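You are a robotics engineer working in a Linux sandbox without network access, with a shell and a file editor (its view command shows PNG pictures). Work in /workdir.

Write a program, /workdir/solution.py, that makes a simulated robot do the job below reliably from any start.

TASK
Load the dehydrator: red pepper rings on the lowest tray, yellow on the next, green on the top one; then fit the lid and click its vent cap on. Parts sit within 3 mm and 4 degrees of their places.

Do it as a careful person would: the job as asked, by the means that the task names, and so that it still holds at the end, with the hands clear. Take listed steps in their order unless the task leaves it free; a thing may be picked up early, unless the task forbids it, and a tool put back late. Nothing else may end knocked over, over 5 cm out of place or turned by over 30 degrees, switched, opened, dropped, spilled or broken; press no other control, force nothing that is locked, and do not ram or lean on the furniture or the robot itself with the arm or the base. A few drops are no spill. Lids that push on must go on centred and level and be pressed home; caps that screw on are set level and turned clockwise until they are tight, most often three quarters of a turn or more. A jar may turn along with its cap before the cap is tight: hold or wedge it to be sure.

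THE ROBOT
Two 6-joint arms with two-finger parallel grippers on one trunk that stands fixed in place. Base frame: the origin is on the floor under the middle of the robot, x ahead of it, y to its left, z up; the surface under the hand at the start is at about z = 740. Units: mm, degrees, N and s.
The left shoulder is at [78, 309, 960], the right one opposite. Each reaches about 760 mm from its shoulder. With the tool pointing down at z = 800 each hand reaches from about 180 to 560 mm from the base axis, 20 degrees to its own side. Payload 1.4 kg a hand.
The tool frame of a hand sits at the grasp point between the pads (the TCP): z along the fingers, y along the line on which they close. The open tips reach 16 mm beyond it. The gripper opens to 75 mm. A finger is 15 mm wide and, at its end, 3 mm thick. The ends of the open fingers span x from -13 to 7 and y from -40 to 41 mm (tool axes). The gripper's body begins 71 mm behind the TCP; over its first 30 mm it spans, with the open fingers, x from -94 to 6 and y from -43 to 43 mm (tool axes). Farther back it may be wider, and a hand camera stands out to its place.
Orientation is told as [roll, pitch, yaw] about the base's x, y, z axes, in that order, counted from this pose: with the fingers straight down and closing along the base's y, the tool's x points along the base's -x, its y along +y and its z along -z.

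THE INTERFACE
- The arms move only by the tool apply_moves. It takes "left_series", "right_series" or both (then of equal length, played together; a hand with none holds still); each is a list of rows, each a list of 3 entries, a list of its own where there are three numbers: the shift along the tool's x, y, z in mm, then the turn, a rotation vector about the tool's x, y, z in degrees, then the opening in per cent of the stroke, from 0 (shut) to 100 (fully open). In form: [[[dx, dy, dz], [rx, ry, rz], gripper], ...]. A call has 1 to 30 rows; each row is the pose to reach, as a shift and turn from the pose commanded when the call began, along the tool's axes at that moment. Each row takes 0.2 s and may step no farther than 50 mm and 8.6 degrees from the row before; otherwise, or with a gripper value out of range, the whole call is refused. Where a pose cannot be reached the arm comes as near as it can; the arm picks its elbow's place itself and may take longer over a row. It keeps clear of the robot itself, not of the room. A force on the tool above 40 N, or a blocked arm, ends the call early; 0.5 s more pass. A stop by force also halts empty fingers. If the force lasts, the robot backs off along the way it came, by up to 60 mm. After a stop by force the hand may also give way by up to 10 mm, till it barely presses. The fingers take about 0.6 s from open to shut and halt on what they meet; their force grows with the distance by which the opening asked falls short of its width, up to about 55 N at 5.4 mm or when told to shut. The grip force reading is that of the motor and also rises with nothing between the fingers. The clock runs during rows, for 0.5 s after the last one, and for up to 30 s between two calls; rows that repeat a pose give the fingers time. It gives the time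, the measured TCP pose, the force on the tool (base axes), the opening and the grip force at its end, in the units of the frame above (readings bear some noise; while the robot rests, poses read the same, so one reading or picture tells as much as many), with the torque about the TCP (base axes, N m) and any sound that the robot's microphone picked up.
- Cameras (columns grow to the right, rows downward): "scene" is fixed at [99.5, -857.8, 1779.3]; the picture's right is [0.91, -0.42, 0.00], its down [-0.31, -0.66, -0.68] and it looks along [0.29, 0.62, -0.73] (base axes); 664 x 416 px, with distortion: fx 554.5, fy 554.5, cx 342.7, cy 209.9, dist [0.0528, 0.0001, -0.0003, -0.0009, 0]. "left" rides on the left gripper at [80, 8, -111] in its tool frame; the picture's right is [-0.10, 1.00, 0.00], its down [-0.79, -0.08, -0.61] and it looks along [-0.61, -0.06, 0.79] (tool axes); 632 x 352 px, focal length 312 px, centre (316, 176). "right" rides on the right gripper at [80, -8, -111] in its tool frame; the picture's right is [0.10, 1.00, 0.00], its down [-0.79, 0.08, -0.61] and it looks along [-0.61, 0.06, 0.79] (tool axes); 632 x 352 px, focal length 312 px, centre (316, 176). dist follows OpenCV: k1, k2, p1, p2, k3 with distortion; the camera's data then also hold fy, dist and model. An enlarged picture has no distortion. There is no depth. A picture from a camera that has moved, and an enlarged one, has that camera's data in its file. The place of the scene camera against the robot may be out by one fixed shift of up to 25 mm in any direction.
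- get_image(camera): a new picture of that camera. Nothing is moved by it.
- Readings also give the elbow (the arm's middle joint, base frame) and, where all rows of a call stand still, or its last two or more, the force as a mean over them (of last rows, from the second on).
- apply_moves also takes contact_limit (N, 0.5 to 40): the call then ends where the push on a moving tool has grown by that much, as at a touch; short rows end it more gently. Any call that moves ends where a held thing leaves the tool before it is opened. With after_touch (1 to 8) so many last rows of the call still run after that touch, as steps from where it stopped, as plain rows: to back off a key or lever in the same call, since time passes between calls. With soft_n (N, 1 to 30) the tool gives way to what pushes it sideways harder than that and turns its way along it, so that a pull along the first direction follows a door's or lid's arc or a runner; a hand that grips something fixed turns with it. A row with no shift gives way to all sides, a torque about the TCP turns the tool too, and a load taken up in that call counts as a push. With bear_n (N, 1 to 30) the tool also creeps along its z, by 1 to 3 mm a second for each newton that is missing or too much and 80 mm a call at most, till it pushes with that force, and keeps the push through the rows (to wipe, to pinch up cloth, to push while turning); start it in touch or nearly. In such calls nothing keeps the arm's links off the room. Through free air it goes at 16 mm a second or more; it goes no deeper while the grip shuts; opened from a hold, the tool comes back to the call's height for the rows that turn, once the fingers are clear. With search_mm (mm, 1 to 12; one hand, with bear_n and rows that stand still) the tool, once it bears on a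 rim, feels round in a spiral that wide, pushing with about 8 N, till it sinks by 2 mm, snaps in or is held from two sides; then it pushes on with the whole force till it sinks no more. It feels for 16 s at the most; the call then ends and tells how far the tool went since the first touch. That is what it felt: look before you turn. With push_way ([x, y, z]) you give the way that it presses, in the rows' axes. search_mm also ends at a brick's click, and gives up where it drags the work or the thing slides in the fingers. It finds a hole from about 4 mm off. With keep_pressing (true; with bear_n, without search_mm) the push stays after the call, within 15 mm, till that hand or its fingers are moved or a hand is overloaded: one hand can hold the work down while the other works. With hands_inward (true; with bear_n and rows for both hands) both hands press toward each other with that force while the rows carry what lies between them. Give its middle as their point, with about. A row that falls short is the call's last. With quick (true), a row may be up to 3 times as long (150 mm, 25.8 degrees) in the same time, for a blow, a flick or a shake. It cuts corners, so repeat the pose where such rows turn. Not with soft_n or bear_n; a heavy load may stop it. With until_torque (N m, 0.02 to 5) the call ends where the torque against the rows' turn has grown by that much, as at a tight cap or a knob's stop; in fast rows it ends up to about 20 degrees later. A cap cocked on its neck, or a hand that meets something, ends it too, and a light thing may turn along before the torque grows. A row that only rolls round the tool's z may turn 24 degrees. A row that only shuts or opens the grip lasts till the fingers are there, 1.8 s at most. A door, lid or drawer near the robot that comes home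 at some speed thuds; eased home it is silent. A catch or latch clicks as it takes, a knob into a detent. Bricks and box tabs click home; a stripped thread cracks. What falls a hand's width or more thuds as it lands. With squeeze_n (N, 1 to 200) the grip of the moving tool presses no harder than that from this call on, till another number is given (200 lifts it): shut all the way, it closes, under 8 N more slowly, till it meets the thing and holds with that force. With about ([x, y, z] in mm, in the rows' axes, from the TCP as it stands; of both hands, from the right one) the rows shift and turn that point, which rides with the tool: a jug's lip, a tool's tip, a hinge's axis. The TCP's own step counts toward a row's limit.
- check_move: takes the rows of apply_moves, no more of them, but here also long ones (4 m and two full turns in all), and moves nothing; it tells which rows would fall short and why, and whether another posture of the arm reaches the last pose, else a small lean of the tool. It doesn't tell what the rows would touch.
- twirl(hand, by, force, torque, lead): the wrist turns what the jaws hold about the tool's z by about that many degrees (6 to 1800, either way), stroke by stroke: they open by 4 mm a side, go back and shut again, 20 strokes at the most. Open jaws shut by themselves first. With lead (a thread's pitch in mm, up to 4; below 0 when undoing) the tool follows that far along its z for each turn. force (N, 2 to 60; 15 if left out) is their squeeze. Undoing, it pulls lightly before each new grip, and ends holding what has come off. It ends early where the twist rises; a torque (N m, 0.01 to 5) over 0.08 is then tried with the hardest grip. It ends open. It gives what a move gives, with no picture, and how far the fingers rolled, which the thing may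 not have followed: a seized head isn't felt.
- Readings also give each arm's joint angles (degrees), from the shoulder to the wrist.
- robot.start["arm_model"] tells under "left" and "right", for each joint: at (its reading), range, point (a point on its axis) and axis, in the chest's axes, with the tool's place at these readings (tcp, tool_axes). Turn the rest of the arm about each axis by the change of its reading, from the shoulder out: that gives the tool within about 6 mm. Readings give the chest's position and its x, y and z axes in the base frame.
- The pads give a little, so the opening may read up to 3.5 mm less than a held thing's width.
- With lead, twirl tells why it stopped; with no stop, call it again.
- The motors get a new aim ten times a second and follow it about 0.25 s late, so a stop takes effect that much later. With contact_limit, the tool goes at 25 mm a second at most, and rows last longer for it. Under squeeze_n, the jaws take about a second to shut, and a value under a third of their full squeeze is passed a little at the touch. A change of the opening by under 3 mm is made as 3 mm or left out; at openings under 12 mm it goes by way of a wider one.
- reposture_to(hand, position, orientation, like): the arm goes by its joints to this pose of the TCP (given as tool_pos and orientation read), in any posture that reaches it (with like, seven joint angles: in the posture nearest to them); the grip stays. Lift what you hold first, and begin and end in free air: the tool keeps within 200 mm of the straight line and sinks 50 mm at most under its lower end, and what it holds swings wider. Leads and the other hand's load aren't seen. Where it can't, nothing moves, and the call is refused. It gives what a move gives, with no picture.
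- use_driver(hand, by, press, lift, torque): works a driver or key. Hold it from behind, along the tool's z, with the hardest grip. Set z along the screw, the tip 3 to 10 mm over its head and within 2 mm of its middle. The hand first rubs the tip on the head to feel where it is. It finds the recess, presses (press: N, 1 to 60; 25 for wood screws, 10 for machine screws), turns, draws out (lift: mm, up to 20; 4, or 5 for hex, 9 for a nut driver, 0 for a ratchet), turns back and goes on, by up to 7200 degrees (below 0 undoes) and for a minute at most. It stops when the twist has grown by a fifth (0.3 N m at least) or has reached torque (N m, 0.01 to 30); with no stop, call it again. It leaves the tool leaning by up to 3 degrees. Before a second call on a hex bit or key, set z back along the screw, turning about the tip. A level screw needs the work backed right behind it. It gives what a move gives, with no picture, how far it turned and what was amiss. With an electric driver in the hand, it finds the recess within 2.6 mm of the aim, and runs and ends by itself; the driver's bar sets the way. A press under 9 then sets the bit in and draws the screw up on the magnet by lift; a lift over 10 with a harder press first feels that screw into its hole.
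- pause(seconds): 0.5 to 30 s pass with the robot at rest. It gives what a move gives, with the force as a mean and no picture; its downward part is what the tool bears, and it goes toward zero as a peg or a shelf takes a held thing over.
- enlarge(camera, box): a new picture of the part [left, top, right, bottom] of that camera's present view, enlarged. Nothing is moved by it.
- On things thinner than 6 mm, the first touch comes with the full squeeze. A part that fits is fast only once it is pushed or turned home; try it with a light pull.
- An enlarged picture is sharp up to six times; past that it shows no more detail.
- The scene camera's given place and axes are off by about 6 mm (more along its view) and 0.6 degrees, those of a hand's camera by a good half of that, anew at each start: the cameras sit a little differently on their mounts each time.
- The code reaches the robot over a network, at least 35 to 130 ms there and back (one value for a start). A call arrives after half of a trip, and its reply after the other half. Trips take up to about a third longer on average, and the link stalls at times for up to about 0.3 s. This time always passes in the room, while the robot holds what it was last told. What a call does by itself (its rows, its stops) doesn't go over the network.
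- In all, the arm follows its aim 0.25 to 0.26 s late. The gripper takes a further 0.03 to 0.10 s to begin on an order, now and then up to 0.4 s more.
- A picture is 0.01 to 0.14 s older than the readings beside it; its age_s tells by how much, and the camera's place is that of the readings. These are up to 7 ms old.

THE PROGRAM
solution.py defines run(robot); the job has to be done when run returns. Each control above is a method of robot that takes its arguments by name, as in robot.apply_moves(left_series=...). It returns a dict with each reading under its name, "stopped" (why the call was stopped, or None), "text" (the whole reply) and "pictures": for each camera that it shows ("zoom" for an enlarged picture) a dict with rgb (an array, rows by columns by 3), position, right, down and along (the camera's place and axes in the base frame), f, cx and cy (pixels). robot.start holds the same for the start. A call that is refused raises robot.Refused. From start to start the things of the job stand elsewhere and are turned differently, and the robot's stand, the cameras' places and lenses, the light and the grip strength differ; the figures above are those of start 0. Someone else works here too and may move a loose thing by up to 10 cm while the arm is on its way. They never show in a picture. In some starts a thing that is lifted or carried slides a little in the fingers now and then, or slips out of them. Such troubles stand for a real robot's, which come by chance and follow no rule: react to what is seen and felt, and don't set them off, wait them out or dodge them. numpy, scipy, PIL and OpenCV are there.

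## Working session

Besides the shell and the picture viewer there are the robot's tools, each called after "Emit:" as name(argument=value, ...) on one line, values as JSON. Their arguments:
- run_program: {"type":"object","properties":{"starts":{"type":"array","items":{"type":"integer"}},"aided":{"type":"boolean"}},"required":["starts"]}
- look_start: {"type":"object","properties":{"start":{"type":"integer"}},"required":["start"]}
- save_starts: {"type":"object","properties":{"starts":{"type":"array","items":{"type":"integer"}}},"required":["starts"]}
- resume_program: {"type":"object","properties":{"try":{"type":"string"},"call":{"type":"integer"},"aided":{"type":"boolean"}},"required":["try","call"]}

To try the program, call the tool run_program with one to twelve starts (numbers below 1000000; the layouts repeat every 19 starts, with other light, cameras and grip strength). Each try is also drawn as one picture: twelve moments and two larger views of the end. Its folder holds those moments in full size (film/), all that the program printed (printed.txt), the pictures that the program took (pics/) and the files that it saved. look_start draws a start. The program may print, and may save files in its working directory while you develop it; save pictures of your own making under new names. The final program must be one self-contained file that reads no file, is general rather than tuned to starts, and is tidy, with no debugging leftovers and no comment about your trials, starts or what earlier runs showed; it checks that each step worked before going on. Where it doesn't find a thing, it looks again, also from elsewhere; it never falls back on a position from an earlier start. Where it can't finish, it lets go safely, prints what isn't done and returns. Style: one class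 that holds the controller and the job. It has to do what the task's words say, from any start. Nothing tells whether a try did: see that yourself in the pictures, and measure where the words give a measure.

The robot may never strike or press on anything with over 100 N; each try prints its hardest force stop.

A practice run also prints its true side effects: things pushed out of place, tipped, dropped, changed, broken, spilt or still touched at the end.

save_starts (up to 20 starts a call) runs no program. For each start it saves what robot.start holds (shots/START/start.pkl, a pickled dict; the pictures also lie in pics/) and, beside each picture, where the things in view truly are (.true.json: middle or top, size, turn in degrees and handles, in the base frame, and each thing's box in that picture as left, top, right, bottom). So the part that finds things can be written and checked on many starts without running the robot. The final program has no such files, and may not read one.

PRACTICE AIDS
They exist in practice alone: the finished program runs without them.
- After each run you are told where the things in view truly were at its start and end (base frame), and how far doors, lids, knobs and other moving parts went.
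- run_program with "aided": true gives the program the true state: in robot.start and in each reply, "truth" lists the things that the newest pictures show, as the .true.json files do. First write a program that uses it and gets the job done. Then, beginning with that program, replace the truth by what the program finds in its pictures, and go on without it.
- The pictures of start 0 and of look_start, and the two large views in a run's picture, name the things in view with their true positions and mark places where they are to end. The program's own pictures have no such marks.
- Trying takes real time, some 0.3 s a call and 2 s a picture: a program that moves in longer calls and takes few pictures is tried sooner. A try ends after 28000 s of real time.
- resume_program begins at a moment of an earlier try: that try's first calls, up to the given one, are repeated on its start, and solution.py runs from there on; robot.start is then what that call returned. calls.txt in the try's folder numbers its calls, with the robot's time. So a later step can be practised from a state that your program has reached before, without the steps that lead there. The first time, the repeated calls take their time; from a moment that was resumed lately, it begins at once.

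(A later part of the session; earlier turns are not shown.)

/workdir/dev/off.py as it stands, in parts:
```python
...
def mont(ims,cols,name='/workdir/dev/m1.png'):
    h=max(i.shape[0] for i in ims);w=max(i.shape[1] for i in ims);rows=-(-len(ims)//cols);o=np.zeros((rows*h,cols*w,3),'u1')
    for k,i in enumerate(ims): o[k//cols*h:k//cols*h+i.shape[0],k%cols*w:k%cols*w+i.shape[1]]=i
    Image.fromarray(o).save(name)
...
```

View /workdir/dev/m1.png

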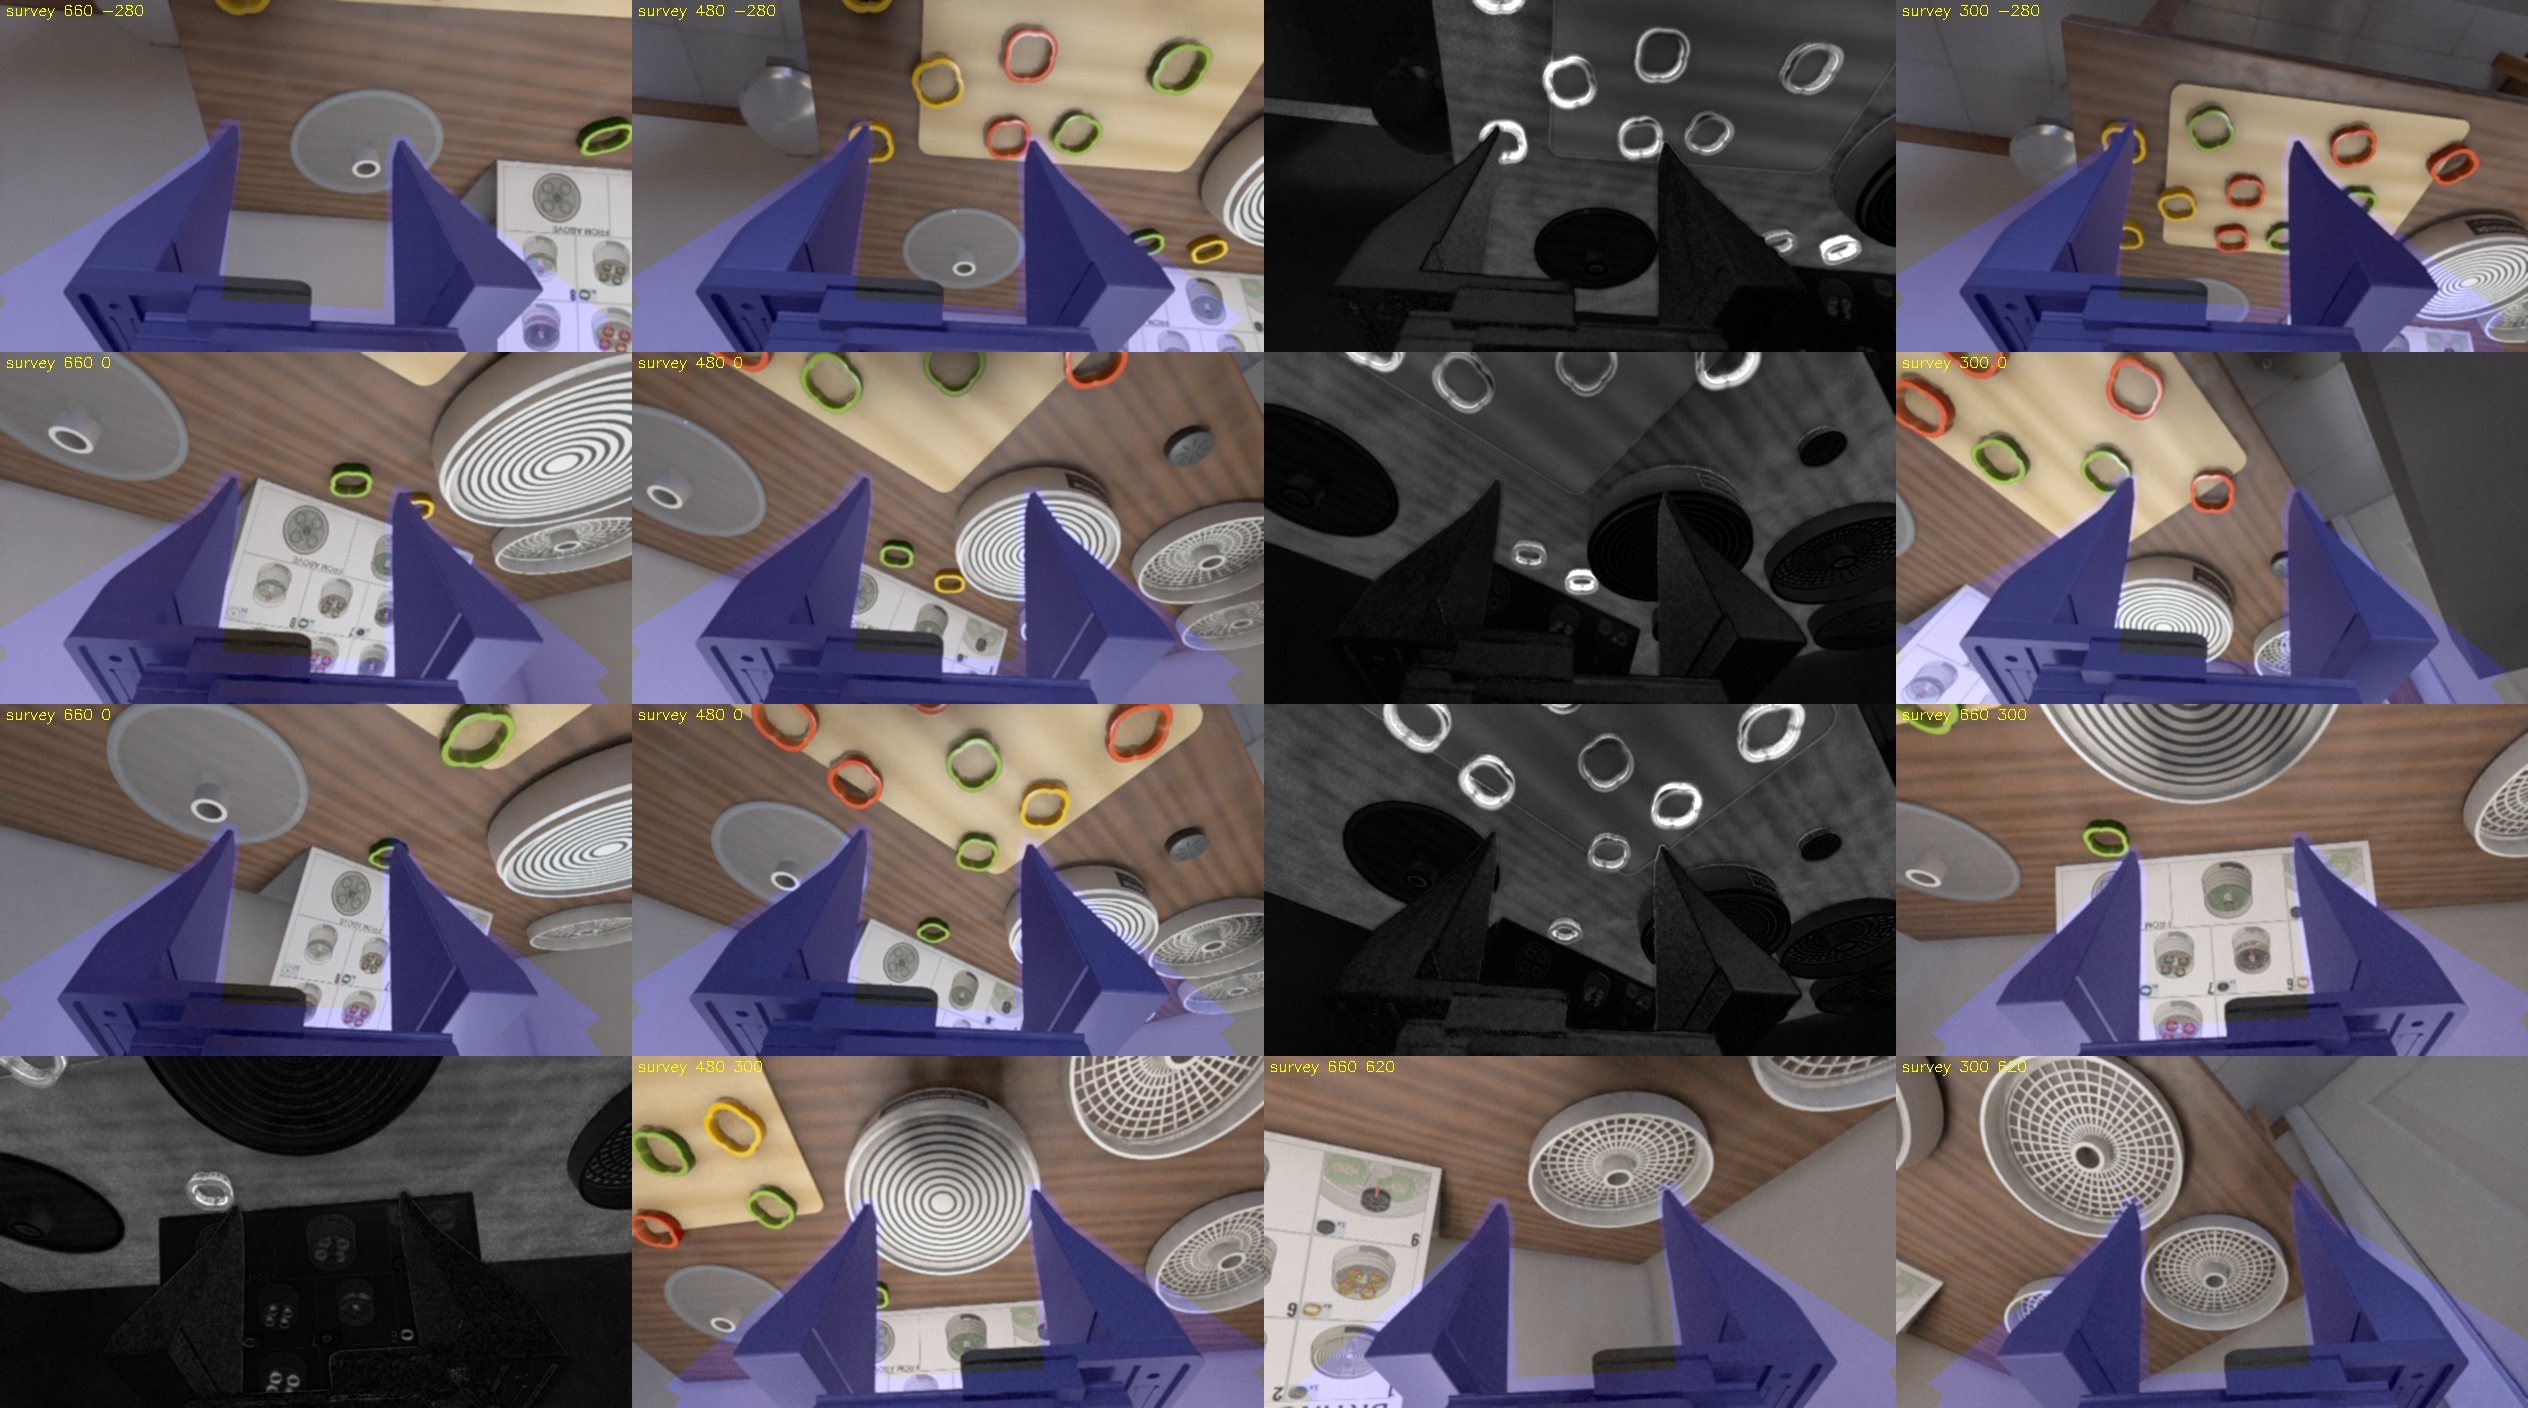

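```bash
cd /workdir/dev && cat > q4.py <<'E'
from off import *
ims=[]
for n in ("006","009","020","023","027","030","045","048"):
    ims.append((255*(np.array(Image.open(f"../runs/008_start18/pics/{n}_zoom.png").convert("RGB"))/255)**.6).astype('u1'));print(ims[-1].shape)
mont(ims,3)
E
python3 q4.py && echo ok
```

```text
(352, 632, 3)
(352, 632, 3)
(352, 632, 3)
(352, 632, 3)
(352, 632, 3)
(352, 632, 3)
(352, 632, 3)
(352, 632, 3)
ok
```

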